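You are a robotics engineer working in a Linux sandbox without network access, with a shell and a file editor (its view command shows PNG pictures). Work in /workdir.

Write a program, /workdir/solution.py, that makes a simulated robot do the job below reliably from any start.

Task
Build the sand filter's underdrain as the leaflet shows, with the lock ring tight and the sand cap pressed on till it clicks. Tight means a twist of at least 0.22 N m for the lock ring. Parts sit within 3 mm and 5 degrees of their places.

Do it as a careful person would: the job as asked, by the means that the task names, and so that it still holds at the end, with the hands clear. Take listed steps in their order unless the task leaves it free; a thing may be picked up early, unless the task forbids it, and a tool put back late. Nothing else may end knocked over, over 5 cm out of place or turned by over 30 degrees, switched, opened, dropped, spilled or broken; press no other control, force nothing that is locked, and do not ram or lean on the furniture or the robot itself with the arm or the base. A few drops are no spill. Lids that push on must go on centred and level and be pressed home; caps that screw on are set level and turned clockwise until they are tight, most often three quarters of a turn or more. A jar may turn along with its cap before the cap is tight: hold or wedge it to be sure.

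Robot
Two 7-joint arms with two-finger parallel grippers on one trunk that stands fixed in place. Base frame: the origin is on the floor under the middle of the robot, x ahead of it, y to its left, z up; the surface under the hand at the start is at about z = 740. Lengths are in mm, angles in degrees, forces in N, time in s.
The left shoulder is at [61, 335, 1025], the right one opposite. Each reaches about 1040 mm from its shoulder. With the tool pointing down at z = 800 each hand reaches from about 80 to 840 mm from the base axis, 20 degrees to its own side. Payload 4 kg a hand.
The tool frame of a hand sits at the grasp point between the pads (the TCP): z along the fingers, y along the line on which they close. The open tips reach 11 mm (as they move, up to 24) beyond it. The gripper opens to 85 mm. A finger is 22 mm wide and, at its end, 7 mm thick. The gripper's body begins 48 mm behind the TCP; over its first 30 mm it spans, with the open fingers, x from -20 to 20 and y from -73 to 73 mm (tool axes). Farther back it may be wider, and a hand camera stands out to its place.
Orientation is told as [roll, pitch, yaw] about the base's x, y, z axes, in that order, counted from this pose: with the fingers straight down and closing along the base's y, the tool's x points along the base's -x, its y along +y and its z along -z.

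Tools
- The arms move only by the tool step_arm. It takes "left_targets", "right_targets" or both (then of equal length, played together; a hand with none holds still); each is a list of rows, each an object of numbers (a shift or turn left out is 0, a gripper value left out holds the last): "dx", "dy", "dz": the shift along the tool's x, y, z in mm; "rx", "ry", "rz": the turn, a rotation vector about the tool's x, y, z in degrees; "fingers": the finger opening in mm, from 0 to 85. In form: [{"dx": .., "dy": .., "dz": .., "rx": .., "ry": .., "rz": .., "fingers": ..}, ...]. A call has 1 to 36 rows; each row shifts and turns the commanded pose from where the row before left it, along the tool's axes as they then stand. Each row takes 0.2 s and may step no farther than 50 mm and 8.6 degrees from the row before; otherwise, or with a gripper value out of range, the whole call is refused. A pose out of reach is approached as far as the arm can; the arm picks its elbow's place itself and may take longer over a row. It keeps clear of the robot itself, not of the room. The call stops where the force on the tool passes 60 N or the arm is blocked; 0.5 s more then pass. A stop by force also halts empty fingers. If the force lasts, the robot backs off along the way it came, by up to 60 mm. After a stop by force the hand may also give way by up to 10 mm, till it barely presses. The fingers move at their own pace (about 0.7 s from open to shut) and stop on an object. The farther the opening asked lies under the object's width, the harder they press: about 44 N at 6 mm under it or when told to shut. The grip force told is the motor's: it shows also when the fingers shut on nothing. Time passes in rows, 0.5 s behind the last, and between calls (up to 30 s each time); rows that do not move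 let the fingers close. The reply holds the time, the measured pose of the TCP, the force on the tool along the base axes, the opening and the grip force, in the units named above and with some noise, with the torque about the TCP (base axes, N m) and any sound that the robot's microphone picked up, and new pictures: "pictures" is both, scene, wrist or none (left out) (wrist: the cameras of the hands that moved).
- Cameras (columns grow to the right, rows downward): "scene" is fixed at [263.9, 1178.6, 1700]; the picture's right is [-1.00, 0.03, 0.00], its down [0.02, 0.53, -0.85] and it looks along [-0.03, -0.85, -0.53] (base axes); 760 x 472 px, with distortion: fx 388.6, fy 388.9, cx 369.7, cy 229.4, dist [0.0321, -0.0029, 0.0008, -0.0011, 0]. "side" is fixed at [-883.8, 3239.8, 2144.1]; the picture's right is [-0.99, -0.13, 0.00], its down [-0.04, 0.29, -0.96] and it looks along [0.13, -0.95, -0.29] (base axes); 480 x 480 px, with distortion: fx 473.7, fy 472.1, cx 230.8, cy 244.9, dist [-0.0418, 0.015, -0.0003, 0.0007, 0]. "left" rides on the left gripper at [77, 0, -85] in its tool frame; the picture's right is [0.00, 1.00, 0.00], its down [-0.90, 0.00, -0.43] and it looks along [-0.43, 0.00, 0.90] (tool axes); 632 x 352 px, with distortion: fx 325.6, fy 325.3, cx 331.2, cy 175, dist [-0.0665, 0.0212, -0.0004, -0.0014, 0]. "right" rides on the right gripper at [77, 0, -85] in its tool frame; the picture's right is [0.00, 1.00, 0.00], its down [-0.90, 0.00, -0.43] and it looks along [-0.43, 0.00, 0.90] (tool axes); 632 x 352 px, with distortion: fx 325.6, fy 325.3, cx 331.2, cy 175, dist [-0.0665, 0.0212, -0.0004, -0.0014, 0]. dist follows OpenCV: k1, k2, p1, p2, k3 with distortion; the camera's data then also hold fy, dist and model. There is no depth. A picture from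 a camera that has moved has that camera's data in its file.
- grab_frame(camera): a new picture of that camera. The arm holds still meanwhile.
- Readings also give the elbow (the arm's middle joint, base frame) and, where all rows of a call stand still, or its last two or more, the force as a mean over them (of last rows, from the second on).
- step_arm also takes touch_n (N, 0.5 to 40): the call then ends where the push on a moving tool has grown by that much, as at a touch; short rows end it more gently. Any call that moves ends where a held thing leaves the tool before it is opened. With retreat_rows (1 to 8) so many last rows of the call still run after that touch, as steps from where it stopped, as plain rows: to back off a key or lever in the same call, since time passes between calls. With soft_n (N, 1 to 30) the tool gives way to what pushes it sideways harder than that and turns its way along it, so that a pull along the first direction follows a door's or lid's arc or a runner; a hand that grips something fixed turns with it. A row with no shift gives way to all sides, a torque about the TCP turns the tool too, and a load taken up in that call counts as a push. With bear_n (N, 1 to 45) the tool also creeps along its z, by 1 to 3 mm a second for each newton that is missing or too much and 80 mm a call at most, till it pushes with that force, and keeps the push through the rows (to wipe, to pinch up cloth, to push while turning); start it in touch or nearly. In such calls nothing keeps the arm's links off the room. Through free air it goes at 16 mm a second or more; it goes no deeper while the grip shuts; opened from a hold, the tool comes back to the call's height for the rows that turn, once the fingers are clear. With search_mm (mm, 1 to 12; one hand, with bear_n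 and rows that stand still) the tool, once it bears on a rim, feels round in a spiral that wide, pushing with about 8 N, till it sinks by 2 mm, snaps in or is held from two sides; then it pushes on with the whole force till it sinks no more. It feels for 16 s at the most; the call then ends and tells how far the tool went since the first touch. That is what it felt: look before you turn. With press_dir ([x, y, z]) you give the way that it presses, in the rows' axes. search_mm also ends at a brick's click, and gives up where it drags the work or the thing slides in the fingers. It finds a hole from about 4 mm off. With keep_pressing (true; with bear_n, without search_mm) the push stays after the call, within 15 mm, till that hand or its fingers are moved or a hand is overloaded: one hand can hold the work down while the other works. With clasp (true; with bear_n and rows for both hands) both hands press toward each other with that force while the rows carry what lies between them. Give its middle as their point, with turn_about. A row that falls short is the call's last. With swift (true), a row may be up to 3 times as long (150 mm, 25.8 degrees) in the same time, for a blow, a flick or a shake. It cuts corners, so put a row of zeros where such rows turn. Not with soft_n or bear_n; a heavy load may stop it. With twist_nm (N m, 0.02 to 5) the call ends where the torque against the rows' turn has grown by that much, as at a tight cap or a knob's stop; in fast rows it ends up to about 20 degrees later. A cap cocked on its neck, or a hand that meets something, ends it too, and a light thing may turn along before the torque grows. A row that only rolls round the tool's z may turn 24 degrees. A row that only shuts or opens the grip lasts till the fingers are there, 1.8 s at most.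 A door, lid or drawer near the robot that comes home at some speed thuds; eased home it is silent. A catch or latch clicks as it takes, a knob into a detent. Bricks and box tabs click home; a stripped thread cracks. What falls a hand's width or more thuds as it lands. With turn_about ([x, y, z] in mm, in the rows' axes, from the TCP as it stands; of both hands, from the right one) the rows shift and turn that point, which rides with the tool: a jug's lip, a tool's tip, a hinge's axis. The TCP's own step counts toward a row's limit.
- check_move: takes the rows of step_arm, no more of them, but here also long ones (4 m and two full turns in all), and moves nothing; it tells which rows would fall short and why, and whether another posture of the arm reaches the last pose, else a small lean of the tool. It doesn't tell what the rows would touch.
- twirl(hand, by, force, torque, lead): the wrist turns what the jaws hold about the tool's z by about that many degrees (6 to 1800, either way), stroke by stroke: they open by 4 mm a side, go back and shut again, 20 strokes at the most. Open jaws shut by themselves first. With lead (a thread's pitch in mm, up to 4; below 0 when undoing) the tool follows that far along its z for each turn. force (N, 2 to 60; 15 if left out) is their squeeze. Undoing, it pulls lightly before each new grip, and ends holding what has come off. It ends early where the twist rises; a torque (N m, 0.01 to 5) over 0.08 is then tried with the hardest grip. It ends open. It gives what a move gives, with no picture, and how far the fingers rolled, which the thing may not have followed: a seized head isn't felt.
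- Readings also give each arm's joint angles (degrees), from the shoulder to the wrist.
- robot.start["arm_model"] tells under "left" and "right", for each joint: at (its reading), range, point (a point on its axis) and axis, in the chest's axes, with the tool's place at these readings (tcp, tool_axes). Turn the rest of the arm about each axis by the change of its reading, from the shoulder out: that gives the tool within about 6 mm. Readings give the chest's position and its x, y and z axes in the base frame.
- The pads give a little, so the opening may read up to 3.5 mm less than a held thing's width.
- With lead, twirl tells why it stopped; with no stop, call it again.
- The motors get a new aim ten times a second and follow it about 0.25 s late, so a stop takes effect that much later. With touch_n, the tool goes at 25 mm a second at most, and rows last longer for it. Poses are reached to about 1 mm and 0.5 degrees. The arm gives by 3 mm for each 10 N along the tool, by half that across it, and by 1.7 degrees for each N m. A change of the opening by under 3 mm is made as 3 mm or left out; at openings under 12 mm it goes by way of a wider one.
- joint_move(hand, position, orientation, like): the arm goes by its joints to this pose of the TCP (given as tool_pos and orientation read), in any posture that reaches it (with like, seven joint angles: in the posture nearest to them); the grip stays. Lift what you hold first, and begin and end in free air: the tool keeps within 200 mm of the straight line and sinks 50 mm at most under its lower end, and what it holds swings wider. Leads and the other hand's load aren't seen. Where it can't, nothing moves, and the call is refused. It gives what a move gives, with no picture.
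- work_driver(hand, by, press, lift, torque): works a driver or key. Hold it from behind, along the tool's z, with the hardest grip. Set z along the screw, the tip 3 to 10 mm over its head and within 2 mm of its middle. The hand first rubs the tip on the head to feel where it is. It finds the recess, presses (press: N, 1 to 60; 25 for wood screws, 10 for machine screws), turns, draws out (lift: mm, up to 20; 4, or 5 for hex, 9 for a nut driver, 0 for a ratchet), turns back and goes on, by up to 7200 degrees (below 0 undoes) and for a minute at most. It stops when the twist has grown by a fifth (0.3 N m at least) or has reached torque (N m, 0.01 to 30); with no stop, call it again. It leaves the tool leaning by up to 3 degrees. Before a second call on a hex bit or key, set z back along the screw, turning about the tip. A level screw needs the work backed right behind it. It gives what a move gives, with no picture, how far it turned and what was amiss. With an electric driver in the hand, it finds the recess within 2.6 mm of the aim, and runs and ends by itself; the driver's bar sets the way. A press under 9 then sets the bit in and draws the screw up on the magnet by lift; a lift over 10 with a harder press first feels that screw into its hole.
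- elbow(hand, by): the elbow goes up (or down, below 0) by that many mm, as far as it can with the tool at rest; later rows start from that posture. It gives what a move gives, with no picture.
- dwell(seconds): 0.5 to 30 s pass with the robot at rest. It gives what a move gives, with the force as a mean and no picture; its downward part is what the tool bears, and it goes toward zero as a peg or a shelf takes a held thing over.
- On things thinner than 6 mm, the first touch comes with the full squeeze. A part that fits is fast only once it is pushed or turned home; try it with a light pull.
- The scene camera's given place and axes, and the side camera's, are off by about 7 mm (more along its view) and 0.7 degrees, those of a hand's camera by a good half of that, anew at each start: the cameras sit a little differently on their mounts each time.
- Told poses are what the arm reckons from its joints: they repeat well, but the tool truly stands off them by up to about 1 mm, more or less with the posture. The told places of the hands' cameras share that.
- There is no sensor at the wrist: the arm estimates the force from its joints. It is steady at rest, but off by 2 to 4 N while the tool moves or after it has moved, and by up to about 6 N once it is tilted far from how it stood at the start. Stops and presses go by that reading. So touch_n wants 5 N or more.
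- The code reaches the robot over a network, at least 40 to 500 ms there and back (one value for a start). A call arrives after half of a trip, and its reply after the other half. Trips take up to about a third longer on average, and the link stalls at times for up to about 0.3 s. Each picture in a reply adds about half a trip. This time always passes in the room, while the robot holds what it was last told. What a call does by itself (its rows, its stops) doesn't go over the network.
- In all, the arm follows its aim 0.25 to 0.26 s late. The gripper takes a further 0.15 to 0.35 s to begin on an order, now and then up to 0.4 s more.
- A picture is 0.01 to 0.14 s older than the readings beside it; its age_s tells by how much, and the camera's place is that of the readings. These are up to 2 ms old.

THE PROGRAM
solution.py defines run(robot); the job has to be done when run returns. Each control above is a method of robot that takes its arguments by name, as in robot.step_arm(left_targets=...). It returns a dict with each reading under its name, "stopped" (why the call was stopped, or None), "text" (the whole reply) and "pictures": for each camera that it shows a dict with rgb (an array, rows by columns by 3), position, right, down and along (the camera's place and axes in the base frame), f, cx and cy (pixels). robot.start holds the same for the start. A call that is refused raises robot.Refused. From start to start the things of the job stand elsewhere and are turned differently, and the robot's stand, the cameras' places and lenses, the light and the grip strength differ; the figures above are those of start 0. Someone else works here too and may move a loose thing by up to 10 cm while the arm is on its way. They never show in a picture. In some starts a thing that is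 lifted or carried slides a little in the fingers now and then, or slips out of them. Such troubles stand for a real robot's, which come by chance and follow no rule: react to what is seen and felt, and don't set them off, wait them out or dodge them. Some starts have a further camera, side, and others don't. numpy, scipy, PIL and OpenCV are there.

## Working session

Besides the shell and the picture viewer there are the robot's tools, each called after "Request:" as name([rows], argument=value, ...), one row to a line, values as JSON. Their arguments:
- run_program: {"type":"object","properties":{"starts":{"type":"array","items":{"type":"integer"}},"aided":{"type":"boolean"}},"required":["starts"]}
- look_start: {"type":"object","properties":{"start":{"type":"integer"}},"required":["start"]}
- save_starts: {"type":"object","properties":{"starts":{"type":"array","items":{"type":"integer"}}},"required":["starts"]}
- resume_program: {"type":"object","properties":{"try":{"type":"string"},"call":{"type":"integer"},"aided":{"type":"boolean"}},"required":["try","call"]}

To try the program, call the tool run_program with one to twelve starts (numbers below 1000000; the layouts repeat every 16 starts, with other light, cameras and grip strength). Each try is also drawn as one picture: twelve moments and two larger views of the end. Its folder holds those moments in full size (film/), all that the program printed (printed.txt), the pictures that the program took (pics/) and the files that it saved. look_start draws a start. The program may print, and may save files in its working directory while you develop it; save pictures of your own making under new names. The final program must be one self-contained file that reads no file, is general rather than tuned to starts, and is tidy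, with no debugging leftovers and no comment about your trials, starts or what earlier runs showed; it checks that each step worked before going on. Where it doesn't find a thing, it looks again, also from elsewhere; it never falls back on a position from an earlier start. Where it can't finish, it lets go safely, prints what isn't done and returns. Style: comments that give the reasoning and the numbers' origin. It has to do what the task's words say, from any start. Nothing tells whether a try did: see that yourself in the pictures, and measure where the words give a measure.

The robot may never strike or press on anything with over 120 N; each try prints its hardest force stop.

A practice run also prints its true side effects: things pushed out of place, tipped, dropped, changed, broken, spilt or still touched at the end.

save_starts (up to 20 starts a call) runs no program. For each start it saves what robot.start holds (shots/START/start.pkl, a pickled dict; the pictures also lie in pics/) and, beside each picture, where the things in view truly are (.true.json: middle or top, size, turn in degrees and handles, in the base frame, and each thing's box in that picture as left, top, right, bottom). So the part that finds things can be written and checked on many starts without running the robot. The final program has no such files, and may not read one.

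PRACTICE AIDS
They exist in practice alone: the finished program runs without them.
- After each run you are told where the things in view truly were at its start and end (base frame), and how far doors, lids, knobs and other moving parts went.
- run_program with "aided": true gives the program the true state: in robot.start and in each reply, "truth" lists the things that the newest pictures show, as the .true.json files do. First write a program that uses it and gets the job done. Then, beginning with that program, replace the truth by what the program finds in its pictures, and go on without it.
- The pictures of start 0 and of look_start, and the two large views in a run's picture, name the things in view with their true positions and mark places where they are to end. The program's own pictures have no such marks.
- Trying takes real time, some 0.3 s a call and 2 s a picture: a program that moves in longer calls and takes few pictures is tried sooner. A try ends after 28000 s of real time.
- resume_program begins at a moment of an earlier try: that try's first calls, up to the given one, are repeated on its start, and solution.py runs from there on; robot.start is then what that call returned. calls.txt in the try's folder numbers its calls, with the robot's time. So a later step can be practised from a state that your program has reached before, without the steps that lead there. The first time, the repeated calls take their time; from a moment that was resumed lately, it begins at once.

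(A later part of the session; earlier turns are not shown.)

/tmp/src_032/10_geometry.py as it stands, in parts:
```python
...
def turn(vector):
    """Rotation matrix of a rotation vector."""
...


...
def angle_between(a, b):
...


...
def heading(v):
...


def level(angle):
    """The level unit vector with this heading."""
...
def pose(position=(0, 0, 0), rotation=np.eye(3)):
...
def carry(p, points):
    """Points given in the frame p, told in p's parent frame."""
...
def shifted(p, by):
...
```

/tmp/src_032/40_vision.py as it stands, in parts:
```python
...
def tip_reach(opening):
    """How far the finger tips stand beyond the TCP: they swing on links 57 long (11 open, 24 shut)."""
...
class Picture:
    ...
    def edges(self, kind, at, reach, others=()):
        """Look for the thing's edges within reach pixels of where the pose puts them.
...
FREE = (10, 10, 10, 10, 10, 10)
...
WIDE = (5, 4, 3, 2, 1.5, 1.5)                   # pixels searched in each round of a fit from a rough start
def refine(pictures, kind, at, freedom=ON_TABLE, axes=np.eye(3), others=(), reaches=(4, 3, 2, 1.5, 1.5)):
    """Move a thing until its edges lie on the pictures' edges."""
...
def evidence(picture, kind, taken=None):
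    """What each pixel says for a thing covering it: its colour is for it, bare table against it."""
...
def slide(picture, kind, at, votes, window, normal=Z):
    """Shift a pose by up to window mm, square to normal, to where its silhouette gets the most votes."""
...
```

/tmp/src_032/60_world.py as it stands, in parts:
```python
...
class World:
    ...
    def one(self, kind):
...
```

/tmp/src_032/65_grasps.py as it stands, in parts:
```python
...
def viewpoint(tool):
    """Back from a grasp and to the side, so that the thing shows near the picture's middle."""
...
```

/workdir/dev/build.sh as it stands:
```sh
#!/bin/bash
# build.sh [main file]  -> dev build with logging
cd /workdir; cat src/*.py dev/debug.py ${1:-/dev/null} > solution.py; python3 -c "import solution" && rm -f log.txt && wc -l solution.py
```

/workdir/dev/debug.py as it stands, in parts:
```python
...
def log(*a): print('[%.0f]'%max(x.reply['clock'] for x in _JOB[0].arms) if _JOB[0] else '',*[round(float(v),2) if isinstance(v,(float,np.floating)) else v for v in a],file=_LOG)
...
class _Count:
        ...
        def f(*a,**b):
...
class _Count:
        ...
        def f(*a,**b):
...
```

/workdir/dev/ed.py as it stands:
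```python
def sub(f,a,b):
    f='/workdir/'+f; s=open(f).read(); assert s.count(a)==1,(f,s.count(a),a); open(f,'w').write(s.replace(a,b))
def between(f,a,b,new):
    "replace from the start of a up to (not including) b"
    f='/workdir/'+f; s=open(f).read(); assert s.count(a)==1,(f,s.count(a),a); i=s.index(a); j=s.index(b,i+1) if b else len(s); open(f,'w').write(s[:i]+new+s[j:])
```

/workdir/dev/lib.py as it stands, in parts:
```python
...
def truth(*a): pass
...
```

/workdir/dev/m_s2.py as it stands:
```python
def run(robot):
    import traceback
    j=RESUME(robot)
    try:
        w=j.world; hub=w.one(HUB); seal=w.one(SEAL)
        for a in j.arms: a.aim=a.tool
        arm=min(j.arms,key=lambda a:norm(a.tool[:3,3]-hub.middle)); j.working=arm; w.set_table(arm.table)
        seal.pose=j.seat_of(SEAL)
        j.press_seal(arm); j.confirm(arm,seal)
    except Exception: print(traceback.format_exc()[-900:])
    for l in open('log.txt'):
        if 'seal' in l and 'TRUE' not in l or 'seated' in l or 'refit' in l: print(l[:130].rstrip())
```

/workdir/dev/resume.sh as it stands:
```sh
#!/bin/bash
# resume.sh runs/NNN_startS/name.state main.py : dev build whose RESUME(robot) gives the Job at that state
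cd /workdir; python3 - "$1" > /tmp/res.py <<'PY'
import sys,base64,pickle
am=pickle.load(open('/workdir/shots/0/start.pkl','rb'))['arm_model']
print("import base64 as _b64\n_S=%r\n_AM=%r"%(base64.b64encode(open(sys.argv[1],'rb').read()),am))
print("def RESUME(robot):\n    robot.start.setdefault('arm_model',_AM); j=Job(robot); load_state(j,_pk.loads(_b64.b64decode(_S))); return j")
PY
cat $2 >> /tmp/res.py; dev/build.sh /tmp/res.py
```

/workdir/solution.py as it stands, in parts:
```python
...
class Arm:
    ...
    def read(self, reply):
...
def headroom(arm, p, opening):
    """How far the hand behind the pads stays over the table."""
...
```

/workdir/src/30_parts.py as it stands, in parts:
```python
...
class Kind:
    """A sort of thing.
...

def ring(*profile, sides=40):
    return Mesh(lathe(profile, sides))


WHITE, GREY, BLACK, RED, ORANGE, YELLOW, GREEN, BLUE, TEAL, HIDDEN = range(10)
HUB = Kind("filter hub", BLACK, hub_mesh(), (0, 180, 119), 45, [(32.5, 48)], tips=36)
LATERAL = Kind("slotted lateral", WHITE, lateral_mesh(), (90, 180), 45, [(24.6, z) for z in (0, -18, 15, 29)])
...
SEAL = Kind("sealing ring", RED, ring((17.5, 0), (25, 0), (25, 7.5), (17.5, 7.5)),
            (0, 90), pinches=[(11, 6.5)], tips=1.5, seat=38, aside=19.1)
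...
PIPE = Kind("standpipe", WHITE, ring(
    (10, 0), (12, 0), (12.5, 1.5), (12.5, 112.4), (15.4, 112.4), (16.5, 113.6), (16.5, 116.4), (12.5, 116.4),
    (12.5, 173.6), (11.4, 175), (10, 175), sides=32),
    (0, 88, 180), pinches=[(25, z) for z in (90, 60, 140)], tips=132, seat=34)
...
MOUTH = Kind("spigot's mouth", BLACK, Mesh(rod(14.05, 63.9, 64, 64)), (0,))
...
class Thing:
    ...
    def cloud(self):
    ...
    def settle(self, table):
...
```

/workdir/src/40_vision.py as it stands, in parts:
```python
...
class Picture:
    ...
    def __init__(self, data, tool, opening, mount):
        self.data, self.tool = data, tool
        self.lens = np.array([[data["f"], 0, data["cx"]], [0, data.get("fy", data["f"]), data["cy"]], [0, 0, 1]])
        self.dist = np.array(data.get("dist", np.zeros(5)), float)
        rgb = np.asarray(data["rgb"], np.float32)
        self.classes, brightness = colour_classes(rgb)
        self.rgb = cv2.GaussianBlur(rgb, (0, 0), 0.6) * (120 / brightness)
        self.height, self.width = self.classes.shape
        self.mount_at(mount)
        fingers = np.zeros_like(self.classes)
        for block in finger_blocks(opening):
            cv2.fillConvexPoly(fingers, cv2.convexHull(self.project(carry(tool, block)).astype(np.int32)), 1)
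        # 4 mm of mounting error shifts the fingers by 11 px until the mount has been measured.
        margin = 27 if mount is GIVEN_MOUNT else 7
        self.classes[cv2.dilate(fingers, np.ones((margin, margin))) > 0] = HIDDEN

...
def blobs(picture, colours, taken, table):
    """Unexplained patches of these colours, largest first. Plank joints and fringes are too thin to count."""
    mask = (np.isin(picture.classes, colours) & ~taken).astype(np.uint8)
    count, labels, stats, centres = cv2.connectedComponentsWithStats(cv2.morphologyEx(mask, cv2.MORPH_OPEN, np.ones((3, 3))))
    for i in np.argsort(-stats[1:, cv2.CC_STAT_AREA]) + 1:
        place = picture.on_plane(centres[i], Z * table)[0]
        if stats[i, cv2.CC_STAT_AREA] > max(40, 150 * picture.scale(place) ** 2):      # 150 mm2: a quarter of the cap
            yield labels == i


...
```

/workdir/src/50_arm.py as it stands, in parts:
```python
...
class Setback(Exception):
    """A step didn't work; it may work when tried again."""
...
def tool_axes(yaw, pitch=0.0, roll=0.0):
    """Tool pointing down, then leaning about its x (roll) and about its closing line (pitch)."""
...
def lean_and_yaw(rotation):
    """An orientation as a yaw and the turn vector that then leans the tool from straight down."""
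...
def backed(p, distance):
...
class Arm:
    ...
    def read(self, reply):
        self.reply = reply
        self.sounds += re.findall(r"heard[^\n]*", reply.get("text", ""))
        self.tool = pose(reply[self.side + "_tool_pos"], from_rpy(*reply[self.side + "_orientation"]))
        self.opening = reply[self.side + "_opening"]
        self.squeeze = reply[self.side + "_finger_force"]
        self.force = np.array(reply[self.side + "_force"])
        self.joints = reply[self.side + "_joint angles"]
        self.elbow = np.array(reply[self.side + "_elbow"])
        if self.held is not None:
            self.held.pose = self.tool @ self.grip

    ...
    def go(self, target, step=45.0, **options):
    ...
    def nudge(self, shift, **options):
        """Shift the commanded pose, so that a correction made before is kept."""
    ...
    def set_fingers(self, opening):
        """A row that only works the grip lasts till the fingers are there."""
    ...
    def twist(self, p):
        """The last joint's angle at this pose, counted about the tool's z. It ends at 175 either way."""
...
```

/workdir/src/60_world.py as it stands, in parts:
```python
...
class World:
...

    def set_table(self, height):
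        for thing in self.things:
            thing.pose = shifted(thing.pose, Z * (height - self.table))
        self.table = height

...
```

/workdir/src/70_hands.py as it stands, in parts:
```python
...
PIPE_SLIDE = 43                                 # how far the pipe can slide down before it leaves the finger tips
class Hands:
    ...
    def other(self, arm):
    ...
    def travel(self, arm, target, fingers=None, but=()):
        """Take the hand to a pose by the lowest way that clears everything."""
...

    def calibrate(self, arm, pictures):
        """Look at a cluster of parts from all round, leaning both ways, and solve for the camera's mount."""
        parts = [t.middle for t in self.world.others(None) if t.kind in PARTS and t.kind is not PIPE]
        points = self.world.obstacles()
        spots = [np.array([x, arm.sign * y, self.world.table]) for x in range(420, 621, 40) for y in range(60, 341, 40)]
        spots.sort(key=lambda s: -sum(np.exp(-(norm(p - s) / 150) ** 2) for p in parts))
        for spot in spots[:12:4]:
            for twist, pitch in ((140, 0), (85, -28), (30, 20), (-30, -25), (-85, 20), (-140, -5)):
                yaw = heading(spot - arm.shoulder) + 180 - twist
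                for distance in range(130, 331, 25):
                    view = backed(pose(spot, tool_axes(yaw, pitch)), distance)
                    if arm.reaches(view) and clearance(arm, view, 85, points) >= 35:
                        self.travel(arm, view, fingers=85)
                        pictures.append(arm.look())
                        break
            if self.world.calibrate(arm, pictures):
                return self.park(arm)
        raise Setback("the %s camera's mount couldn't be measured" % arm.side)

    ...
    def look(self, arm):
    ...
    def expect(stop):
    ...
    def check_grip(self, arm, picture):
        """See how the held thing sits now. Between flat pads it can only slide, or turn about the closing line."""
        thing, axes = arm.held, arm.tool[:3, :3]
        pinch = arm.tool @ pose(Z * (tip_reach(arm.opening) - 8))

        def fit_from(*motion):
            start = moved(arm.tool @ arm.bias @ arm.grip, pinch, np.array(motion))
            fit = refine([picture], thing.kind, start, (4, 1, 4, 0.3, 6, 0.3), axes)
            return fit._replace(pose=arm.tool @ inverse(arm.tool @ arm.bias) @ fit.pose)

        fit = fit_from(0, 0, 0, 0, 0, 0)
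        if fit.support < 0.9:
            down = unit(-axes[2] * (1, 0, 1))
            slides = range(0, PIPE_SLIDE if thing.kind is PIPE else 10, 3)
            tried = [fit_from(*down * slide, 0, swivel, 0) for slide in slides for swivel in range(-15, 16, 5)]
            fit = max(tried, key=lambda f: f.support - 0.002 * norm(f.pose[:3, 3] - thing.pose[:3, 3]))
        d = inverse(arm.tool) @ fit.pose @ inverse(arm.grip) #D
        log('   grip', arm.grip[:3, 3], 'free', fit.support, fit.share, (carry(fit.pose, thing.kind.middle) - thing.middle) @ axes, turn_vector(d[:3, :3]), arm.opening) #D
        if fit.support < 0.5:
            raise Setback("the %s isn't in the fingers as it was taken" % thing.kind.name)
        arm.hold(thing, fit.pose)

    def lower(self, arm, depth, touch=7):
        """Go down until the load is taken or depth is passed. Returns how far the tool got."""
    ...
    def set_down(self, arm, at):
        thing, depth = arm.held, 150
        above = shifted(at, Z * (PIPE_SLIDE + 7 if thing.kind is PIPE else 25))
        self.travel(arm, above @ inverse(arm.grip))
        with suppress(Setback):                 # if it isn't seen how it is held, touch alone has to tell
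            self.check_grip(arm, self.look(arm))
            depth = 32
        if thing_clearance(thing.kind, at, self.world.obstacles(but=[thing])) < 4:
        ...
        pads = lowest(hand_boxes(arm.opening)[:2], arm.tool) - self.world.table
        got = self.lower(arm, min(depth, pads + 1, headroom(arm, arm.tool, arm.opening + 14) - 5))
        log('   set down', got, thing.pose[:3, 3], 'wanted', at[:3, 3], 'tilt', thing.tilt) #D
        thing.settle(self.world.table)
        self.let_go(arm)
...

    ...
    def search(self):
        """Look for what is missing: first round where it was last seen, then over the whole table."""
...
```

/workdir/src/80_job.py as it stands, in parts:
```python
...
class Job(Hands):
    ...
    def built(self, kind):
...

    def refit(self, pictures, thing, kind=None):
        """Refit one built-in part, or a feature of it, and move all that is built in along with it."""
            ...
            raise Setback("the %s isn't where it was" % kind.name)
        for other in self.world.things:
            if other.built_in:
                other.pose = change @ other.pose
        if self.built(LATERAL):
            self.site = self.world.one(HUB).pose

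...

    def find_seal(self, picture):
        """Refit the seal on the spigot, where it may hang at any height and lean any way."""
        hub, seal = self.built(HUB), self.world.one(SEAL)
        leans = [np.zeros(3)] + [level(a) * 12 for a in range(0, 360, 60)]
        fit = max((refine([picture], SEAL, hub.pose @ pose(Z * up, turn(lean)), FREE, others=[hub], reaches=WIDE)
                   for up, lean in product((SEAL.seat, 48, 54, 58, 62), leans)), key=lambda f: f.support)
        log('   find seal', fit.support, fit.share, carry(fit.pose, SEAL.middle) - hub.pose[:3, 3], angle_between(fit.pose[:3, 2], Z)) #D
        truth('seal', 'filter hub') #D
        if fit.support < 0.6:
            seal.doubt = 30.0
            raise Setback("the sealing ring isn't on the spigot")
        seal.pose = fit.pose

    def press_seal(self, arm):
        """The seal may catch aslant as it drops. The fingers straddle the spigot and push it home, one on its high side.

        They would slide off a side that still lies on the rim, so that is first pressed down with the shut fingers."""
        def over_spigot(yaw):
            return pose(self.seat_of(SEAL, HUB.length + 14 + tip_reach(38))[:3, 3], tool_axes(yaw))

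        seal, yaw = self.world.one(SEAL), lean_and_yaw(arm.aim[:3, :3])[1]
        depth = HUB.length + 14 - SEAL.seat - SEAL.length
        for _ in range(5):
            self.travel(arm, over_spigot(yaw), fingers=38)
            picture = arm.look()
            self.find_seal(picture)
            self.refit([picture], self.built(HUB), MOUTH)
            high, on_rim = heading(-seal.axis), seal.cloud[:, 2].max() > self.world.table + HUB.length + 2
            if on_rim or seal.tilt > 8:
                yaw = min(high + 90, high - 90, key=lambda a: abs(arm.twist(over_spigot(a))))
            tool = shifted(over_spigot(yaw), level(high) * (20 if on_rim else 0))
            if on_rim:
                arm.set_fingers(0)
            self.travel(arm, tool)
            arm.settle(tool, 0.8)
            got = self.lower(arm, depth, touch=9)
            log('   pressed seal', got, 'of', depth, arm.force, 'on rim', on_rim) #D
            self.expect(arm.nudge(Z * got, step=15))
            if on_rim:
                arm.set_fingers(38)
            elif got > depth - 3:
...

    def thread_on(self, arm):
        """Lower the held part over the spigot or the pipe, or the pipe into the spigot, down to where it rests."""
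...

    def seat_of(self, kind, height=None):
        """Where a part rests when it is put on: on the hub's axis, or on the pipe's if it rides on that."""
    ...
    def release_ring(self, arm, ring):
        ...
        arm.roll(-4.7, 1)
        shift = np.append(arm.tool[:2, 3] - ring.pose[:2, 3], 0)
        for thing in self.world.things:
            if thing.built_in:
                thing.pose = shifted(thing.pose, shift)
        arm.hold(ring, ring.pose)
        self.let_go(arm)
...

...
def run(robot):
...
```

View /tmp/a.png

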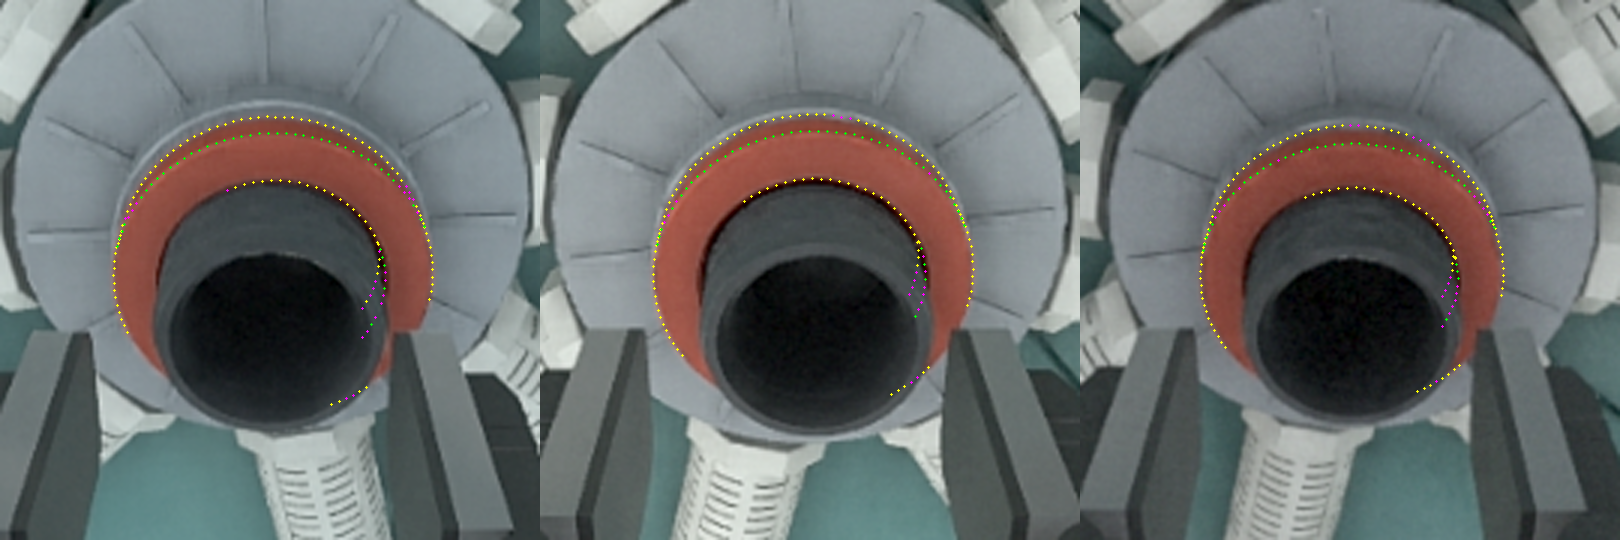

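```bash
cd /workdir && export OMP_NUM_THREADS=1 OPENBLAS_NUM_THREADS=1 && python3 - <<'E'
import sys; sys.path.insert(0,'dev')
from ed import *
between('src/80_job.py','    def find_seal(self, picture):','    def thread_on(self, arm):','''    def find_seal(self, picture):
        """Refit the seal on the spigot, where it may hang at any height and lean any way, and the hub under it."""
        hub, seal, votes = self.built(HUB), self.world.one(SEAL), evidence(picture, SEAL)
        # With 1 mm of play it can lean by 10 degrees on the spigot, and by 20 where one side hangs on the rim.
        hangs = [pose(Z * up) for up in (SEAL.seat, 44, 50, 56, HUB.length)]
        hangs += [pose(Z * up, turn(level(a) * tilt)) for up, tilt in ((44, 10), (52, 10), (56, 20)) for a in range(0, 360, 30)]
        starts = (slide(picture, SEAL, hub.pose @ hang, votes, 10)[1] for hang in hangs)
        fit = max((refine([picture], SEAL, start, FREE, others=[hub], reaches=WIDE) for start in starts), key=lambda f: f.support)
        log('   find seal', fit.support, fit.share, carry(fit.pose, SEAL.middle) - hub.pose[:3, 3], angle_between(fit.pose[:3, 2], Z)) #D
        truth('seal', 'filter hub') #D
        if fit.support < 0.6:
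            seal.doubt = 30.0
            raise Setback("the sealing ring isn't on the spigot")
        seal.pose = fit.pose
        self.move_built(pose(np.append(seal.pose[:2, 3] - hub.pose[:2, 3], 0)))     # hooking it on draws the hub along
        self.refit([picture], hub, MOUTH)

    def press_seal(self, arm):
        """The seal may catch aslant as it drops. The fingers straddle the spigot and push it home, one on its high side."""
        def over_spigot(yaw):
            return pose(self.seat_of(SEAL, HUB.length + 14 + tip_reach(38))[:3, 3], tool_axes(yaw))

        seal, yaw = self.world.one(SEAL), lean_and_yaw(arm.aim[:3, :3])[1]
        depth = HUB.length + 14 - SEAL.seat - SEAL.length
        for _ in range(5):
            self.travel(arm, over_spigot(yaw), fingers=38)
            self.find_seal(arm.look())
            high, on_rim = heading(-seal.axis), seal.cloud[:, 2].max() > self.world.table + HUB.length + 2
            if on_rim or seal.tilt > 8:
                yaw = min(high + 90, high - 90, key=lambda a: abs(arm.twist(over_spigot(a))))
            self.travel(arm, over_spigot(yaw))
            if on_rim:
                # A straight push only wedges a side that hangs on the rim, so the shut fingers wipe it down and outward.
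                arm.set_fingers(0)
                arm.settle(shifted(over_spigot(yaw), level(high) * 13), 0.8)
                stop = arm.nudge((level(high) - Z) * 13, step=3, touch_n=12)
                log('   wiped seal', stop, carry(arm.tool, Z * tip_reach(0)) - self.built(HUB).pose[:3, 3], arm.force) #D
                self.expect(arm.nudge(Z * 14))
                arm.set_fingers(38)
                continue
            arm.settle(over_spigot(yaw), 0.8)
            got = self.lower(arm, depth, touch=9)
            log('   pressed seal', got, 'of', depth, arm.force) #D
            self.expect(arm.nudge(Z * got, step=15))
            if got > depth - 3:
                break
        self.expect(arm.go(viewpoint(backed(arm.aim, -14))))

''')
sub('src/80_job.py',"""        for other in self.world.things:
            if other.built_in:
                other.pose = change @ other.pose
        if self.built(LATERAL):""","""        self.move_built(change)
        if self.built(LATERAL):""")
sub('src/80_job.py',"""    def refit(self, pictures, thing, kind=None):""","""    def move_built(self, change):
        for thing in self.world.things:
            if thing.built_in:
                thing.pose = change @ thing.pose

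    def refit(self, pictures, thing, kind=None):""")
sub('src/80_job.py',"""        shift = np.append(arm.tool[:2, 3] - ring.pose[:2, 3], 0)
        for thing in self.world.things:
            if thing.built_in:
                thing.pose = shifted(thing.pose, shift)
""","""        self.move_built(pose(np.append(arm.tool[:2, 3] - ring.pose[:2, 3], 0)))
""")
E
sed -i 's/l\[:130\]/l[:170]/' dev/m_s2.py; dev/resume.sh runs/034_start114/s17.state dev/m_s2.py
```

```text
2346 solution.py
```

Request:
resume_program(try="034_start114", call=295)

```text
start 114: the program ran to its end; ended at 512 s after 16 calls; force stops 0; side effects: none; picture: runs/038_start114/film.png
truly, at the start (base frame, mm): filter hub middle [398.0, -19.0, 772.0], turned -73.0 degrees; slotted lateral middle [654.0, 84.0, 754.0], turned -84.0 degrees; slotted lateral middle [598.0, 242.0, 754.0], turned 12.0 degrees; slotted lateral middle [759.0, 241.0, 754.0], turned 175.0 degrees; slotted lateral middle [385.0, 352.0, 754.0], turned -120.0 degrees; slotted lateral middle [484.0, 207.0, 754.0], turned 112.0 degrees; slotted lateral middle [521.0, 47.0, 754.0], turned -38.0 degrees; slotted lateral middle [559.0, 391.0, 754.0], turned -13.0 degrees; hub cover middle [383.0, -241.0, 747.0], turned 144.0 degrees; sealing ring middle [413.0, -351.0, 744.0], turned -166.0 degrees; standpipe middle [493.0, -429.0, 827.0], turned 51.0 degrees; diffuser basket middle [524.0, -324.0, 756.0], turned 33.0 degrees; diffuser shield middle [594.0, -90.0, 746.0], turned -23.0 degrees; lock ring middle [370.0, -129.0, 748.0], turned 91.0 degrees; sand cap middle [558.0, -463.0, 751.0], turned -127.0 degrees; pipe holder middle [630.0, -385.0, 753.0], turned -90.0 degrees
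truly, at the end (base frame, mm): filter hub middle [461.0, 30.0, 772.0], turned -59.0 degrees; slotted lateral middle [419.0, 104.0, 754.0], turned 119.0 degrees; slotted lateral middle [442.0, -51.0, 754.0], turned -103.0 degrees; slotted lateral middle [534.0, 73.0, 754.0], turned 30.0 degrees; slotted lateral middle [380.0, 51.0, 754.0], turned 165.0 degrees; slotted lateral middle [389.0, -12.0, 754.0], turned -149.0 degrees; slotted lateral middle [483.0, 112.0, 754.0], turned 75.0 degrees; slotted lateral middle [543.0, 9.0, 754.0], turned -15.0 degrees; slotted lateral middle [504.0, -42.0, 754.0], turned -59.0 degrees; hub cover middle [461.0, 31.0, 771.0], turned 102.0 degrees; sealing ring middle [460.0, 30.0, 782.0], turned -122.0 degrees; standpipe middle [493.0, -429.0, 827.0], turned 51.0 degrees; diffuser basket middle [524.0, -324.0, 756.0], turned 33.0 degrees; diffuser shield middle [594.0, -90.0, 746.0], turned -23.0 degrees; lock ring middle [370.0, -129.0, 748.0], turned 91.0 degrees; leaflet middle [847.0, -67.0, 873.0], turned -83.0 degrees
[493]    find seal 0.94 0.68 [-0.16  1.15 59.51] 20.23
[493]    refit spigot's mouth 0.88 1.0 [460.99  30.63 739.79] moved [-0.24 -0.55  0.  ] -0.0
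[501]    wiped seal None [-19.29 -17.87  62.82] [0.9 0.6 1. ]
[504]    find seal 0.96 0.65 [-1.34  0.32 42.76] 1.01
[504]    refit spigot's mouth 0.71 1.0 [460.64  30.62 739.79] moved [ 0.93 -0.36  0.  ] -0.0
[509]    pressed seal 31.5 of 32.5 [ 1.6 -2.2  2.8]
[511]    seated 0.98 0.78 [-1.29 -0.1  -0.77] 2.92
```

```bash
cd /workdir && export OMP_NUM_THREADS=1 OPENBLAS_NUM_THREADS=1 && dev/resume.sh runs/034_start111/s15.state dev/m_s2.py
```

```text
2346 solution.py
```

Request:
resume_program(try="034_start111", call=283)

```text
start 111: the program ran to its end; ended at 535 s after 16 calls; force stops 0; side effects: none; picture: runs/039_start111/film.png
truly, at the start (base frame, mm): filter hub middle [603.0, 66.0, 772.0], turned -35.0 degrees; slotted lateral middle [348.0, -111.0, 754.0], turned 79.0 degrees; slotted lateral middle [410.0, -20.0, 754.0], turned 90.0 degrees; slotted lateral middle [526.0, 204.0, 754.0], turned 114.0 degrees; slotted lateral middle [821.0, 174.0, 754.0], turned 22.0 degrees; slotted lateral middle [411.0, 226.0, 754.0], turned -88.0 degrees; slotted lateral middle [439.0, 394.0, 754.0], turned -36.0 degrees; slotted lateral middle [383.0, 111.0, 754.0], turned -155.0 degrees; slotted lateral middle [466.0, -8.0, 754.0], turned 105.0 degrees; hub cover middle [516.0, -283.0, 747.0], turned 144.0 degrees; sealing ring middle [562.0, -63.0, 744.0], turned -131.0 degrees; standpipe middle [499.0, -408.0, 827.0], turned -138.0 degrees; diffuser basket middle [697.0, -123.0, 756.0], turned 84.0 degrees; diffuser shield middle [375.0, -326.0, 746.0], turned 58.0 degrees; lock ring middle [502.0, -494.0, 748.0], turned -149.0 degrees; sand cap middle [425.0, -410.0, 751.0], turned 133.0 degrees
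truly, at the end (base frame, mm): filter hub middle [567.0, -1.0, 772.0], turned -57.0 degrees; slotted lateral middle [484.0, 16.0, 754.0], turned 169.0 degrees; slotted lateral middle [584.0, 82.0, 754.0], turned 79.0 degrees; slotted lateral middle [637.0, 45.0, 754.0], turned 33.0 degrees; slotted lateral middle [649.0, -18.0, 754.0], turned -12.0 degrees; slotted lateral middle [550.0, -83.0, 754.0], turned -100.0 degrees; slotted lateral middle [612.0, -72.0, 754.0], turned -57.0 degrees; slotted lateral middle [496.0, -47.0, 754.0], turned -146.0 degrees; slotted lateral middle [522.0, 71.0, 754.0], turned 120.0 degrees; hub cover middle [567.0, -1.0, 771.0], turned 173.0 degrees; sealing ring middle [565.0, -1.0, 782.0], turned -118.0 degrees; standpipe middle [499.0, -408.0, 827.0], turned -138.0 degrees; diffuser basket middle [697.0, -123.0, 756.0], turned 84.0 degrees; diffuser shield middle [375.0, -326.0, 746.0], turned 58.0 degrees; lock ring middle [502.0, -494.0, 748.0], turned -149.0 degrees; sand cap middle [425.0, -410.0, 751.0], turned 133.0 degrees
[515]    find seal 0.99 0.67 [ 0.68  0.63 59.02] 20.35
[515]    refit spigot's mouth 0.94 1.0 [566.28  -0.87 739.49] moved [-0.03 -0.57  0.  ] -0.0
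[523]    wiped seal None [-24.9   -6.85  63.32] [0.7 0.9 0. ]
[527]    find seal 0.91 0.67 [-0.92  0.86 42.98] 2.05
[527]    refit spigot's mouth 0.97 1.0 [566.75  -0.55 739.49] moved [ 1.45 -0.43  0.  ] -0.0
[532]    pressed seal 31.2 of 32.5 [1.1 0.1 3.7]
[535]    seated 0.97 0.75 [-2.04  0.21  0.72] 1.65
```

```bash
cd /workdir && export OMP_NUM_THREADS=1 OPENBLAS_NUM_THREADS=1 && dev/resume.sh runs/030_start8/s15.state dev/m_s2.py
```

```text
2346 solution.py
```

Request:
resume_program(try="030_start8", call=249)

```text
start 8: the program ran to its end; ended at 510 s after 22 calls; force stops 0; side effects: none; picture: runs/040_start8/film.png
truly, at the start (base frame, mm): filter hub middle [403.0, 108.0, 772.0], turned -21.0 degrees; slotted lateral middle [646.0, 340.0, 754.0], turned 139.0 degrees; slotted lateral middle [555.0, 43.0, 754.0], turned 17.0 degrees; slotted lateral middle [722.0, 105.0, 754.0], turned 98.0 degrees; slotted lateral middle [532.0, 207.0, 754.0], turned 174.0 degrees; slotted lateral middle [367.0, 288.0, 754.0], turned 124.0 degrees; slotted lateral middle [534.0, 127.0, 754.0], turned 7.0 degrees; slotted lateral middle [429.0, 486.0, 754.0], turned 48.0 degrees; slotted lateral middle [652.0, 508.0, 754.0], turned 127.0 degrees; hub cover middle [472.0, -215.0, 747.0], turned -86.0 degrees; sealing ring middle [440.0, -340.0, 744.0], turned 33.0 degrees; standpipe middle [640.0, 119.0, 827.0], turned 146.0 degrees; diffuser basket middle [666.0, -426.0, 756.0], turned 14.0 degrees; diffuser shield middle [525.0, -95.0, 746.0], turned 105.0 degrees; lock ring middle [615.0, -105.0, 748.0], turned 164.0 degrees; sand cap middle [592.0, -375.0, 751.0], turned 41.0 degrees
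truly, at the end (base frame, mm): filter hub middle [453.0, -2.0, 772.0], turned -17.0 degrees; slotted lateral middle [414.0, 73.0, 754.0], turned 118.0 degrees; slotted lateral middle [527.0, 38.0, 754.0], turned 28.0 degrees; slotted lateral middle [491.0, -77.0, 754.0], turned -64.0 degrees; slotted lateral middle [373.0, 24.0, 754.0], turned 162.0 degrees; slotted lateral middle [478.0, 79.0, 754.0], turned 73.0 degrees; slotted lateral middle [533.0, -27.0, 754.0], turned -19.0 degrees; slotted lateral middle [378.0, -39.0, 754.0], turned -155.0 degrees; slotted lateral middle [428.0, -82.0, 754.0], turned -108.0 degrees; hub cover middle [453.0, -2.0, 771.0], turned -76.0 degrees; sealing ring middle [453.0, -2.0, 782.0], turned 74.0 degrees; standpipe middle [640.0, 119.0, 827.0], turned 146.0 degrees; diffuser basket middle [666.0, -426.0, 756.0], turned 14.0 degrees; diffuser shield middle [660.0, -1.0, 746.0], turned 111.0 degrees; lock ring middle [615.0, -105.0, 748.0], turned 164.0 degrees; sand cap middle [592.0, -375.0, 751.0], turned 41.0 degrees
[480]    find seal 0.91 0.71 [ 2.21  0.17 56.6 ] 17.76
[480]    refit spigot's mouth 0.9 1.0 [454.99  -1.82 738.91] moved [0.31 0.21 0.  ] 0.0
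[489]    wiped seal None [-22.19 -13.88  62.6 ] [ 1.7  1.9 -0.2]
[493]    find seal 0.95 0.66 [-1.11  0.51 42.11] 1.72
[493]    refit spigot's mouth 0.88 1.0 [454.73  -1.35 738.91] moved [0.78 0.05 0.  ] 0.0
[499]    pressed seal 29.4 of 32.5 [ 1.4 -0.3  4.8]
[501]    find seal 0.94 0.66 [-0.95  0.17 42.16] 0.88
[501]    refit spigot's mouth 0.94 1.0 [454.7   -1.39 738.91] moved [ 0.93 -0.15  0.  ] 0.0
[507]    pressed seal 30.7 of 32.5 [1.4 0.2 4.6]
[510]    seated 0.97 0.84 [-0.77 -0.16 -0.51] 2.61
```

```bash
cd /workdir && export OMP_NUM_THREADS=1 OPENBLAS_NUM_THREADS=1 && dev/resume.sh runs/031_start12/s12.state dev/m_s2.py
```

```text
2346 solution.py
```

Request:
resume_program(try="031_start12", call=235)

```text
start 12: the program ran to its end; ended at 511 s after 16 calls; force stops 0; side effects: none; picture: runs/041_start12/film.png
truly, at the start (base frame, mm): filter hub middle [620.0, -73.0, 772.0], turned 155.0 degrees; slotted lateral middle [447.0, 447.0, 754.0], turned -175.0 degrees; slotted lateral middle [437.0, 105.0, 754.0], turned 130.0 degrees; slotted lateral middle [574.0, 183.0, 754.0], turned -168.0 degrees; slotted lateral middle [435.0, 247.0, 754.0], turned -16.0 degrees; slotted lateral middle [423.0, 362.0, 754.0], turned -53.0 degrees; slotted lateral middle [307.0, 242.0, 754.0], turned 113.0 degrees; slotted lateral middle [644.0, 65.0, 754.0], turned 35.0 degrees; hub cover middle [406.0, -124.0, 747.0], turned 177.0 degrees; sealing ring middle [401.0, -454.0, 744.0], turned 136.0 degrees; standpipe middle [477.0, -354.0, 827.0], turned -144.0 degrees; diffuser basket middle [632.0, -245.0, 756.0], turned -111.0 degrees; lock ring middle [393.0, -245.0, 748.0], turned 102.0 degrees; sand cap middle [523.0,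 -122.0, 751.0], turned 2.0 degrees; pipe holder middle [580.0, -385.0, 753.0], turned -90.0 degrees; leaflet middle [823.0, -73.0, 873.0], turned -94.0 degrees
truly, at the end (base frame, mm): filter hub middle [531.0, 39.0, 772.0], turned 171.0 degrees; slotted lateral middle [462.0, -8.0, 754.0], turned -146.0 degrees; slotted lateral middle [482.0, 108.0, 754.0], turned 126.0 degrees; slotted lateral middle [448.0, 54.0, 754.0], turned 170.0 degrees; slotted lateral middle [580.0, -30.0, 754.0], turned -55.0 degrees; slotted lateral middle [544.0, 123.0, 754.0], turned 81.0 degrees; slotted lateral middle [517.0, -44.0, 754.0], turned -100.0 degrees; slotted lateral middle [615.0, 26.0, 754.0], turned -9.0 degrees; slotted lateral middle [599.0, 89.0, 754.0], turned 36.0 degrees; hub cover middle [531.0, 40.0, 771.0], turned -173.0 degrees; sealing ring middle [530.0, 39.0, 782.0], turned -162.0 degrees; standpipe middle [477.0, -354.0, 827.0], turned -144.0 degrees; diffuser basket middle [632.0, -245.0, 756.0], turned -111.0 degrees; diffuser shield middle [327.0, -6.0, 746.0], turned 138.0 degrees; lock ring middle [393.0, -245.0, 748.0], turned 102.0 degrees; sand cap middle [523.0, -122.0, 751.0], turned 2.0 degrees
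[488]    find seal 0.96 0.66 [ 0.17  0.5  58.65] 18.26
[488]    refit spigot's mouth 0.87 1.0 [530.67  38.67 740.38] moved [ 0.06 -0.1   0.  ] -0.0
[497]    wiped seal None [-25.04  -8.95  62.83] [1.2 0.3 0.1]
[501]    find seal 0.94 0.64 [-0.83 -0.4  41.76] 1.08
[501]    refit spigot's mouth 0.85 1.0 [530.32  38.47 740.38] moved [0.49 0.27 0.  ] -0.0
[508]    pressed seal 32.0 of 32.5 [0.9 1.2 2.1]
[510]    seated 0.98 0.75 [-0.06 -0.82 -0.31] 3.52
```

```bash
cd /workdir && export OMP_NUM_THREADS=1 OPENBLAS_NUM_THREADS=1 && python3 - <<'E'
import sys; sys.path.insert(0,'dev')
from ed import *
sub('src/80_job.py',"            if got > depth - 3:\n                break\n        self.expect(arm.go(viewpoint(backed(arm.aim, -14))))","            if got > depth - 4:\n                break\n        self.expect(arm.go(viewpoint(backed(arm.aim, -14))))")
sub('src/70_hands.py',"""        got = self.lower(arm, min(depth, pads + 1, headroom(arm, arm.tool, arm.opening + 14) - 5))
        log('   set down', got, thing""","""        self.lower(arm, min(depth, pads + 1, headroom(arm, arm.tool, arm.opening + 14) - 5))
        log('   set down', thing""")
E
cat > dev/final.sh <<'E'
#!/bin/bash
# final.sh -> solution.py without the dev lines
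cd /workdir; cat src/*.py | grep -v '#D *$' > solution.py; python3 -c "import solution" && wc -l solution.py
E
chmod +x dev/final.sh; dev/final.sh
cat > dev/lint.py <<'E'
import ast,builtins,collections,re
src=open('/workdir/solution.py').read(); tree=ast.parse(src)
loads=collections.Counter(); attrs=collections.Counter()
for n in ast.walk(tree):
    if isinstance(n,ast.Name) and isinstance(n.ctx,ast.Load): loads[n.id]+=1
    if isinstance(n,ast.Attribute) and isinstance(n.ctx,ast.Load): attrs[n.attr]+=1
top=set()
for n in tree.body:
    if isinstance(n,(ast.FunctionDef,ast.ClassDef)): top.add(n.name)
    elif isinstance(n,(ast.Import,ast.ImportFrom)): top|={(a.asname or a.name) for a in n.names}
    elif isinstance(n,ast.Assign): top|={x.id for t in n.targets for x in ast.walk(t) if isinstance(x,ast.Name)}
print('unused top',[t for t in top if not loads[t]])
for c in tree.body:
    if isinstance(c,ast.ClassDef):
        for f in c.body:
            if isinstance(f,ast.FunctionDef) and not attrs[f.name] and not f.name.startswith('__'): print('unused method',c.name,f.name)
print('attrs set, never read',{n.attr for n in ast.walk(tree) if isinstance(n,ast.Attribute) and isinstance(n.ctx,ast.Store) and not attrs[n.attr]})
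def funcs(n):
    for x in n.body:
        if isinstance(x,ast.FunctionDef): yield x
        elif isinstance(x,ast.ClassDef): yield from funcs(x)
for f in funcs(tree):
    st={n.id for n in ast.walk(f) if isinstance(n,ast.Name) and isinstance(n.ctx,ast.Store)}|{a.arg for a in ast.walk(f) if isinstance(a,ast.arg)}|{n.name for n in ast.walk(f) if isinstance(n,(ast.FunctionDef,ast.ExceptHandler)) and n is not f}
    ld={n.id for n in ast.walk(f) if isinstance(n,ast.Name) and isinstance(n.ctx,ast.Load)}
    if st-ld-{'_','self',None}: print('unused in',f.name,st-ld-{'_','self',None})
    if ld-st-top-set(dir(builtins)): print('UNDEFINED in',f.name,ld-st-top-set(dir(builtins)))
    if st&top: print('shadows',f.name,st&top)
L=src.split('\n'); print('long',[(i+1,len(l)) for i,l in enumerate(L) if len(l)>130])
print([l for l in L if re.search(r'\b(trial|start \d|run[s]? showed|debug|TODO|log\(|truth|open\()',l)])
E
python3 dev/lint.py; cat src/20_mesh.py | head -100; head -5 solution.py
```

```text
2206 solution.py
unused top ['run']
attrs set, never read {'data', 'force'}
unused in blobs {'count'}
unused in locate {'taken'}
shadows calibrate {'sightings'}
shadows check_grip {'slide'}
unused in press_seal {'stop'}
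shadows screw_stroke {'ring'}
shadows tighten {'ring'}
shadows release_ring {'ring'}
long [(696, 132), (1044, 135), (1189, 131), (1494, 146), (1526, 134), (1635, 136), (1658, 132), (1786, 134), (1998, 137), (2050, 148), (2165, 131)]
['    log = np.log(cv2.GaussianBlur(rgb, (0, 0), 0.9) + 6)', '    trials = []', '            trials += [(*slide(picture, kind, at, votes, 8), kind, tilt, votes) for _, at in tried[:3]]', '    trials.sort(key=lambda t: -t[0])', '    for total, at, kind, tilt, votes in trials[:7]:', '        if total < max(0.6 * trials[0][0], 30):', '    step, trials = 12 if kind.size > 45 else 20, []', '            trials.append((sum(totals), shifted(at, shift)))', '    poses = [at for _, at in sorted(trials, key=lambda t: -t[0])[:40]]']
# ---------------------------------------------------------------------------
# Shapes: triangle meshes whose edges can be matched against a picture.
# ---------------------------------------------------------------------------

def lathe(profile, sides=40):
    """A solid turned about z from a closed, counter-clockwise (radius, z) outline."""
    angles = (np.arange(sides) + 0.5) * 2 * np.pi / sides
    points = np.array([[r * np.cos(a), r * np.sin(a), z] for r, z in profile for a in angles])
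    faces = []
    for i in range(len(profile)):
        j = (i + 1) % len(profile)
        for k in range(sides):
            m = (k + 1) % sides
            a, b, c, d = i * sides + k, i * sides + m, j * sides + m, j * sides + k
            if profile[i][0] > 0:
                faces.append((a, b, c))
            if profile[j][0] > 0:
                faces.append((a, c, d))
    return points, np.array(faces)


def rod(radius, start, end, sides=24):
    return lathe([(0, start), (radius, start), (radius, end), (0, end)], sides)


def hull(points):
    points = np.array(points, float)
    solid = ConvexHull(points)
    faces = solid.simplices.copy()
    a, b, c = (points[faces[:, i]] for i in range(3))
    inward = np.sum(np.cross(b - a, c - a) * solid.equations[:, :3], 1) < 0
    faces[inward] = faces[inward, ::-1]
    return points, faces


class Mesh:
    """A union of solids, with the two faces that meet at each edge."""

    def __init__(self, *solids):
        starts = np.cumsum([0] + [len(points) for points, _ in solids])
        self.points = np.vstack([points for points, _ in solids])
        self.faces = np.vstack([faces + start for (_, faces), start in zip(solids, starts)])
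        a, b, c = (self.points[self.faces[:, i]] for i in range(3))
        self.normals = np.cross(b - a, c - a)
        self.normals /= np.linalg.norm(self.normals, axis=1, keepdims=True)
        owner = {(f[i], f[(i + 1) % 3]): n for n, f in enumerate(self.faces.tolist()) for i in range(3)}
        pairs = np.array([(i, j, n, owner[j, i]) for (i, j), n in owner.items() if i < j and (j, i) in owner])
        bend = np.sum(self.normals[pairs[:, 2]] * self.normals[pairs[:, 3]], 1)
        real = bend < 0.9999
        self.edges, self.sides = pairs[real, :2], pairs[real, 2:]
        self.sharp = bend[real] < 0.5          # a bend over 60 degrees shows in the shading

    def cloud(self, spacing):
        """Points about spacing apart all over the surface."""
        points = []
        for a, b, c in self.points[self.faces]:
            n = int(max(norm(b - a), norm(c - a), norm(c - b)) / spacing) + 1
            u, v = np.triu_indices(n + 1)
            points.append(a + np.outer(u / n, b - a) + np.outer(1 - v / n, c - a))
        points = np.vstack(points)
        # Of the points in each cell the outermost is kept, so that the cloud is no smaller than the thing.
        points = points[np.argsort(-np.linalg.norm(points - points.mean(0), axis=1))]
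        return points[np.unique(np.round(points / spacing), axis=0, return_index=True)[1]]

    def facing(self, eye):
        return np.sum(self.normals * (eye - self.points[self.faces[:, 0]]), 1) > 1e-6

    def outline(self, eye, spacing):
        """Points and directions along the edges that may show from eye, and which of them are contours."""
        front = self.facing(eye)[self.sides]
        contour = front[:, 0] != front[:, 1]
        use = contour | (self.sharp & front[:, 0])
        a, b = self.points[self.edges[use, 0]], self.points[self.edges[use, 1]]
        length = np.linalg.norm(b - a, axis=1)
        counts = np.maximum(1, np.round(length / spacing)).astype(int)
        edge = np.repeat(np.arange(len(a)), counts)
        along = (np.arange(len(edge)) - (np.cumsum(counts) - counts)[edge] + 0.5) / counts[edge]
        return a[edge] + along[:, None] * (b - a)[edge], ((b - a) / length[:, None])[edge], contour[use][edge]

    def hides(self, eye, points, slack=1.0):
        """Which points lie more than slack behind this mesh, seen from eye."""
        corners = self.points[self.faces[self.facing(eye)]] - eye
        corners = corners[np.abs(np.linalg.det(corners)) > 1e-3]
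        rays = points - eye
        if not len(corners) or not len(rays):
            return np.zeros(len(rays), bool)
        # A ray passes through a triangle if it is a positive mix of its corners,
        # and ends behind it if the mix adds up to more than 1.
        solve = np.linalg.inv(corners.transpose(0, 2, 1)).astype(np.float32)
        mix = (solve.reshape(-1, 3) @ rays.T.astype(np.float32)).reshape(len(corners), 3, -1)
        behind = mix.sum(1) > 1 + slack / np.linalg.norm(rays, axis=1)
        return ((mix.min(1) >= 0) & behind).any(0)


import re
from collections import namedtuple
from contextlib import suppress
from itertools import islice, product
```

```bash
cd /workdir && export OMP_NUM_THREADS=1 OPENBLAS_NUM_THREADS=1 && cp -r src /tmp/src_041 && python3 - <<'E'
import sys,re; sys.path.insert(0,'dev')
from ed import *
f='/workdir/src/30_parts.py'; s=open(f).read()
s=s.replace("def ring(*profile","def round_mesh(*profile").replace(" ring(("," round_mesh((").replace(", ring(\n",", round_mesh(\n"); open(f,'w').write(s)
sub('src/30_parts.py','''HOLDER = Kind("pipe holder", YELLOW, round_mesh((0, 0), (36, 0), (36, 5), (20, 5), (20, 26), (14, 26), (14, 5), (0, 5)), (0,))''','''HOLDER = Kind("pipe holder", YELLOW, round_mesh(
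    (0, 0), (36, 0), (36, 5), (20, 5), (20, 26), (14, 26), (14, 5), (0, 5)), (0,))''')
sub('src/30_parts.py','''SHIELD = Kind("diffuser shield", GREEN, round_mesh((13.3, 0), (29.2, 0), (29.2, 2.4), (17.6, 4), (17.6, 12), (13.3, 12)),
              (0, 180)''','''SHIELD = Kind("diffuser shield", GREEN, round_mesh(
    (13.3, 0), (29.2, 0), (29.2, 2.4), (17.6, 4), (17.6, 12), (13.3, 12)),
    (0, 180)''')
sub('src/40_vision.py',"        self.data, self.tool = data, tool\n","        self.data = data #D\n        self.tool = tool\n")
sub('src/50_arm.py','''        self.force = np.array(reply[self.side + "_force"])\n''','''        self.force = np.array(reply[self.side + "_force"]) #D\n''')
sub('src/40_vision.py',"    count, labels, stats, centres = cv2.connectedComponentsWithStats(cv2.morphologyEx(mask, cv2.MORPH_OPEN, np.ones((3, 3))))","    _, labels, stats, centres = cv2.connectedComponentsWithStats(cv2.morphologyEx(mask, cv2.MORPH_OPEN, np.ones((3, 3))))")
f='/workdir/src/60_world.py'; s=open(f).read(); i=s.index('    def calibrate'); j=s.index('    def set_table')
s=s[:i]+s[i:j].replace('sightings','seen')+s[j:]; open(f,'w').write(s)
sub('src/70_hands.py',"""            slides = range(0, PIPE_SLIDE if thing.kind is PIPE else 10, 3)
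            tried = [fit_from(*down * slide, 0, swivel, 0) for slide in slides for swivel in range(-15, 16, 5)]""","""            slips = range(0, PIPE_SLIDE if thing.kind is PIPE else 10, 3)
            tried = [fit_from(*down * slip, 0, swivel, 0) for slip in slips for swivel in range(-15, 16, 5)]""")
sub('src/80_job.py',"""                stop = arm.nudge((level(high) - Z) * 13, step=3, touch_n=12)
                log('   wiped seal', stop, carry""","""                arm.nudge((level(high) - Z) * 13, step=3, touch_n=12)
                log('   wiped seal', arm.reply['stopped'], carry""")
f='/workdir/src/10_geometry.py'; s=open(f).read()
s='''"""Build a sand filter's underdrain with two arms and their hand cameras.

The leaflet's order: hub, eight laterals, cover, sealing ring, lock ring, standpipe, basket, shield, sand cap.

The table is surveyed with the hand cameras, and models of the parts are fitted to the pictures' edges. From the
map that this gives, the next step is chosen each time anew, so a part that was moved or has slipped is simply
looked for and taken again. Every step is checked by sight, touch or sound; one that fails raises Setback."""

'''+s; open(f,'w').write(s)
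E
dev/final.sh; python3 dev/lint.py; awk 'length>124 {print FILENAME":"FNR": "$0}' src/*.py | grep -v '#D *$'
```

```text
2215 solution.py
unused top ['run']
attrs set, never read set()
unused in locate {'taken'}
long [(706, 132), (1053, 135), (1198, 131), (1503, 146), (1535, 134), (1644, 136), (1667, 132), (1795, 134), (2007, 137), (2059, 148), (2174, 131)]
['    log = np.log(cv2.GaussianBlur(rgb, (0, 0), 0.9) + 6)', '    trials = []', '            trials += [(*slide(picture, kind, at, votes, 8), kind, tilt, votes) for _, at in tried[:3]]', '    trials.sort(key=lambda t: -t[0])', '    for total, at, kind, tilt, votes in trials[:7]:', '        if total < max(0.6 * trials[0][0], 30):', '    step, trials = 12 if kind.size > 45 else 20, []', '            trials.append((sum(totals), shifted(at, shift)))', '    poses = [at for _, at in sorted(trials, key=lambda t: -t[0])[:40]]']
src/40_vision.py:372:     return [f for f in fits if f.share > 0.35 and np.mean([coverage(p, kind, f.pose, v)[1] for p, v in zip(pictures, votes)]) > 0.1]
src/60_world.py:91:         fits = [f for f in fits if f.support > 0.6 and f.share > 0.35 and carry(f.pose, kind.mesh.points)[:, 2].min() > self.table - 5]
src/65_grasps.py:25:     corners = np.array([(x, side * (w / 2 + 7), tip_reach(w)) for x in (-11, 11) for side in (-1, 1) for w in (width, width + 16)])
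src/65_grasps.py:59:                 # Where on the pads the thing is met: off their middle, and back from their tips. The last is the lowest corner.
src/70_hands.py:26:         points = np.vstack([self.world.obstacles(but=(arm.held, *but)), carry(other.tool, box_cloud(hand_boxes(other.opening)))])
src/70_hands.py:75:             place = pose((x + shift, arm.sign * (y + shift), self.world.table + 360), tool_axes(arm.sign * (yaw + spin), pitch))
src/70_hands.py:259:         ways = [level(a) * 60 for a in range(0, 360, 15) if world.room_on_table(thing.middle + level(a) * 60) > thing.kind.size]
src/70_hands.py:260:         way = max(ways, key=lambda w: sum(thing_clearance(thing.kind, shifted(thing.pose, w * s), points) for s in (0.2, 0.5, 1)),
src/70_hands.py:264:         gap, arm, tool = max(((min(clearance(arm, shifted(tool, s), 0, points, 15) for s in (-Z * 8, way)) - abs(arm.twist(tool)) / 99, arm, tool)
src/70_hands.py:297:         arm = self.use(min(self.arms, key=lambda a: abs(norm((thing.middle - a.shoulder)[:2]) - 450) + 150 * (a is not self.working)))
src/80_job.py:84:         rooms = [(p, np.linalg.norm(points[:, :2] - p[:2], axis=1).min()) for p in sorted(places, key=lambda p: norm(p - thing.middle))]
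src/80_job.py:108:         neighbours = sorted((t for t in self.loose() if norm(t.middle - things[0].middle) < t.kind.size + things[0].kind.size + 25),
src/80_job.py:210:         stop = arm.follow([at(22, 1.5), at(17, 1.5), at(17, -0.2), at(17, -0.2), at(12, -0.2), at(8, 0.2), at(6, 0.7)], touch_n=7)
src/80_job.py:241:                     cost = grasp.cost + abs(arm.twist(tools[n]) - arm.twist(grasp.tool)) / 60 - 30 * self.in_star(lateral, hub.middle)
src/80_job.py:291:         fit = refine(pictures, PIPE, pipe.pose, (3, 3, 0, 1, 1, 0), others=self.world.others(pipe), reaches=(8, 5, 3, 2, 1.5))
src/80_job.py:314:         hangs += [pose(Z * up, turn(level(a) * tilt)) for up, tilt in ((44, 10), (52, 10), (56, 20)) for a in range(0, 360, 30)]
src/80_job.py:316:         fit = max((refine([picture], SEAL, start, FREE, others=[hub], reaches=WIDE) for start in starts), key=lambda f: f.support)
src/80_job.py:416:             grasp = thing.ready(self.world.table) and self.best_grasp(thing, usual_grasps, max_lean=90 if kind is PIPE else 0)
src/80_job.py:464:             ring.pose = shifted(ring.pose, -Z * LEAD / 360 * (wrap(heading((inverse(start) @ arm.tool)[:3, 0]) - angle / 2) + angle / 2))
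src/80_job.py:518:             self.expect(arm.go(pose((*arm.tool[:2, 3], max(over_ring(0)[2, 3], arm.tool[2, 3] - 3)), tool_axes(lean_and_yaw(arm.tool[:3, :3])[1]))))
src/80_job.py:586:             self.travel(arm, arm.within_reach(pose(hub.pose[:3, 3] + Z * 280 + level(yaw) * -45, tool_axes(yaw))), fingers=85)
src/80_job.py:636:         checks = ((self.tight, "tighten the lock ring"), (self.clicked, "press the cap on"), (self.straight, "check the laterals"))
```

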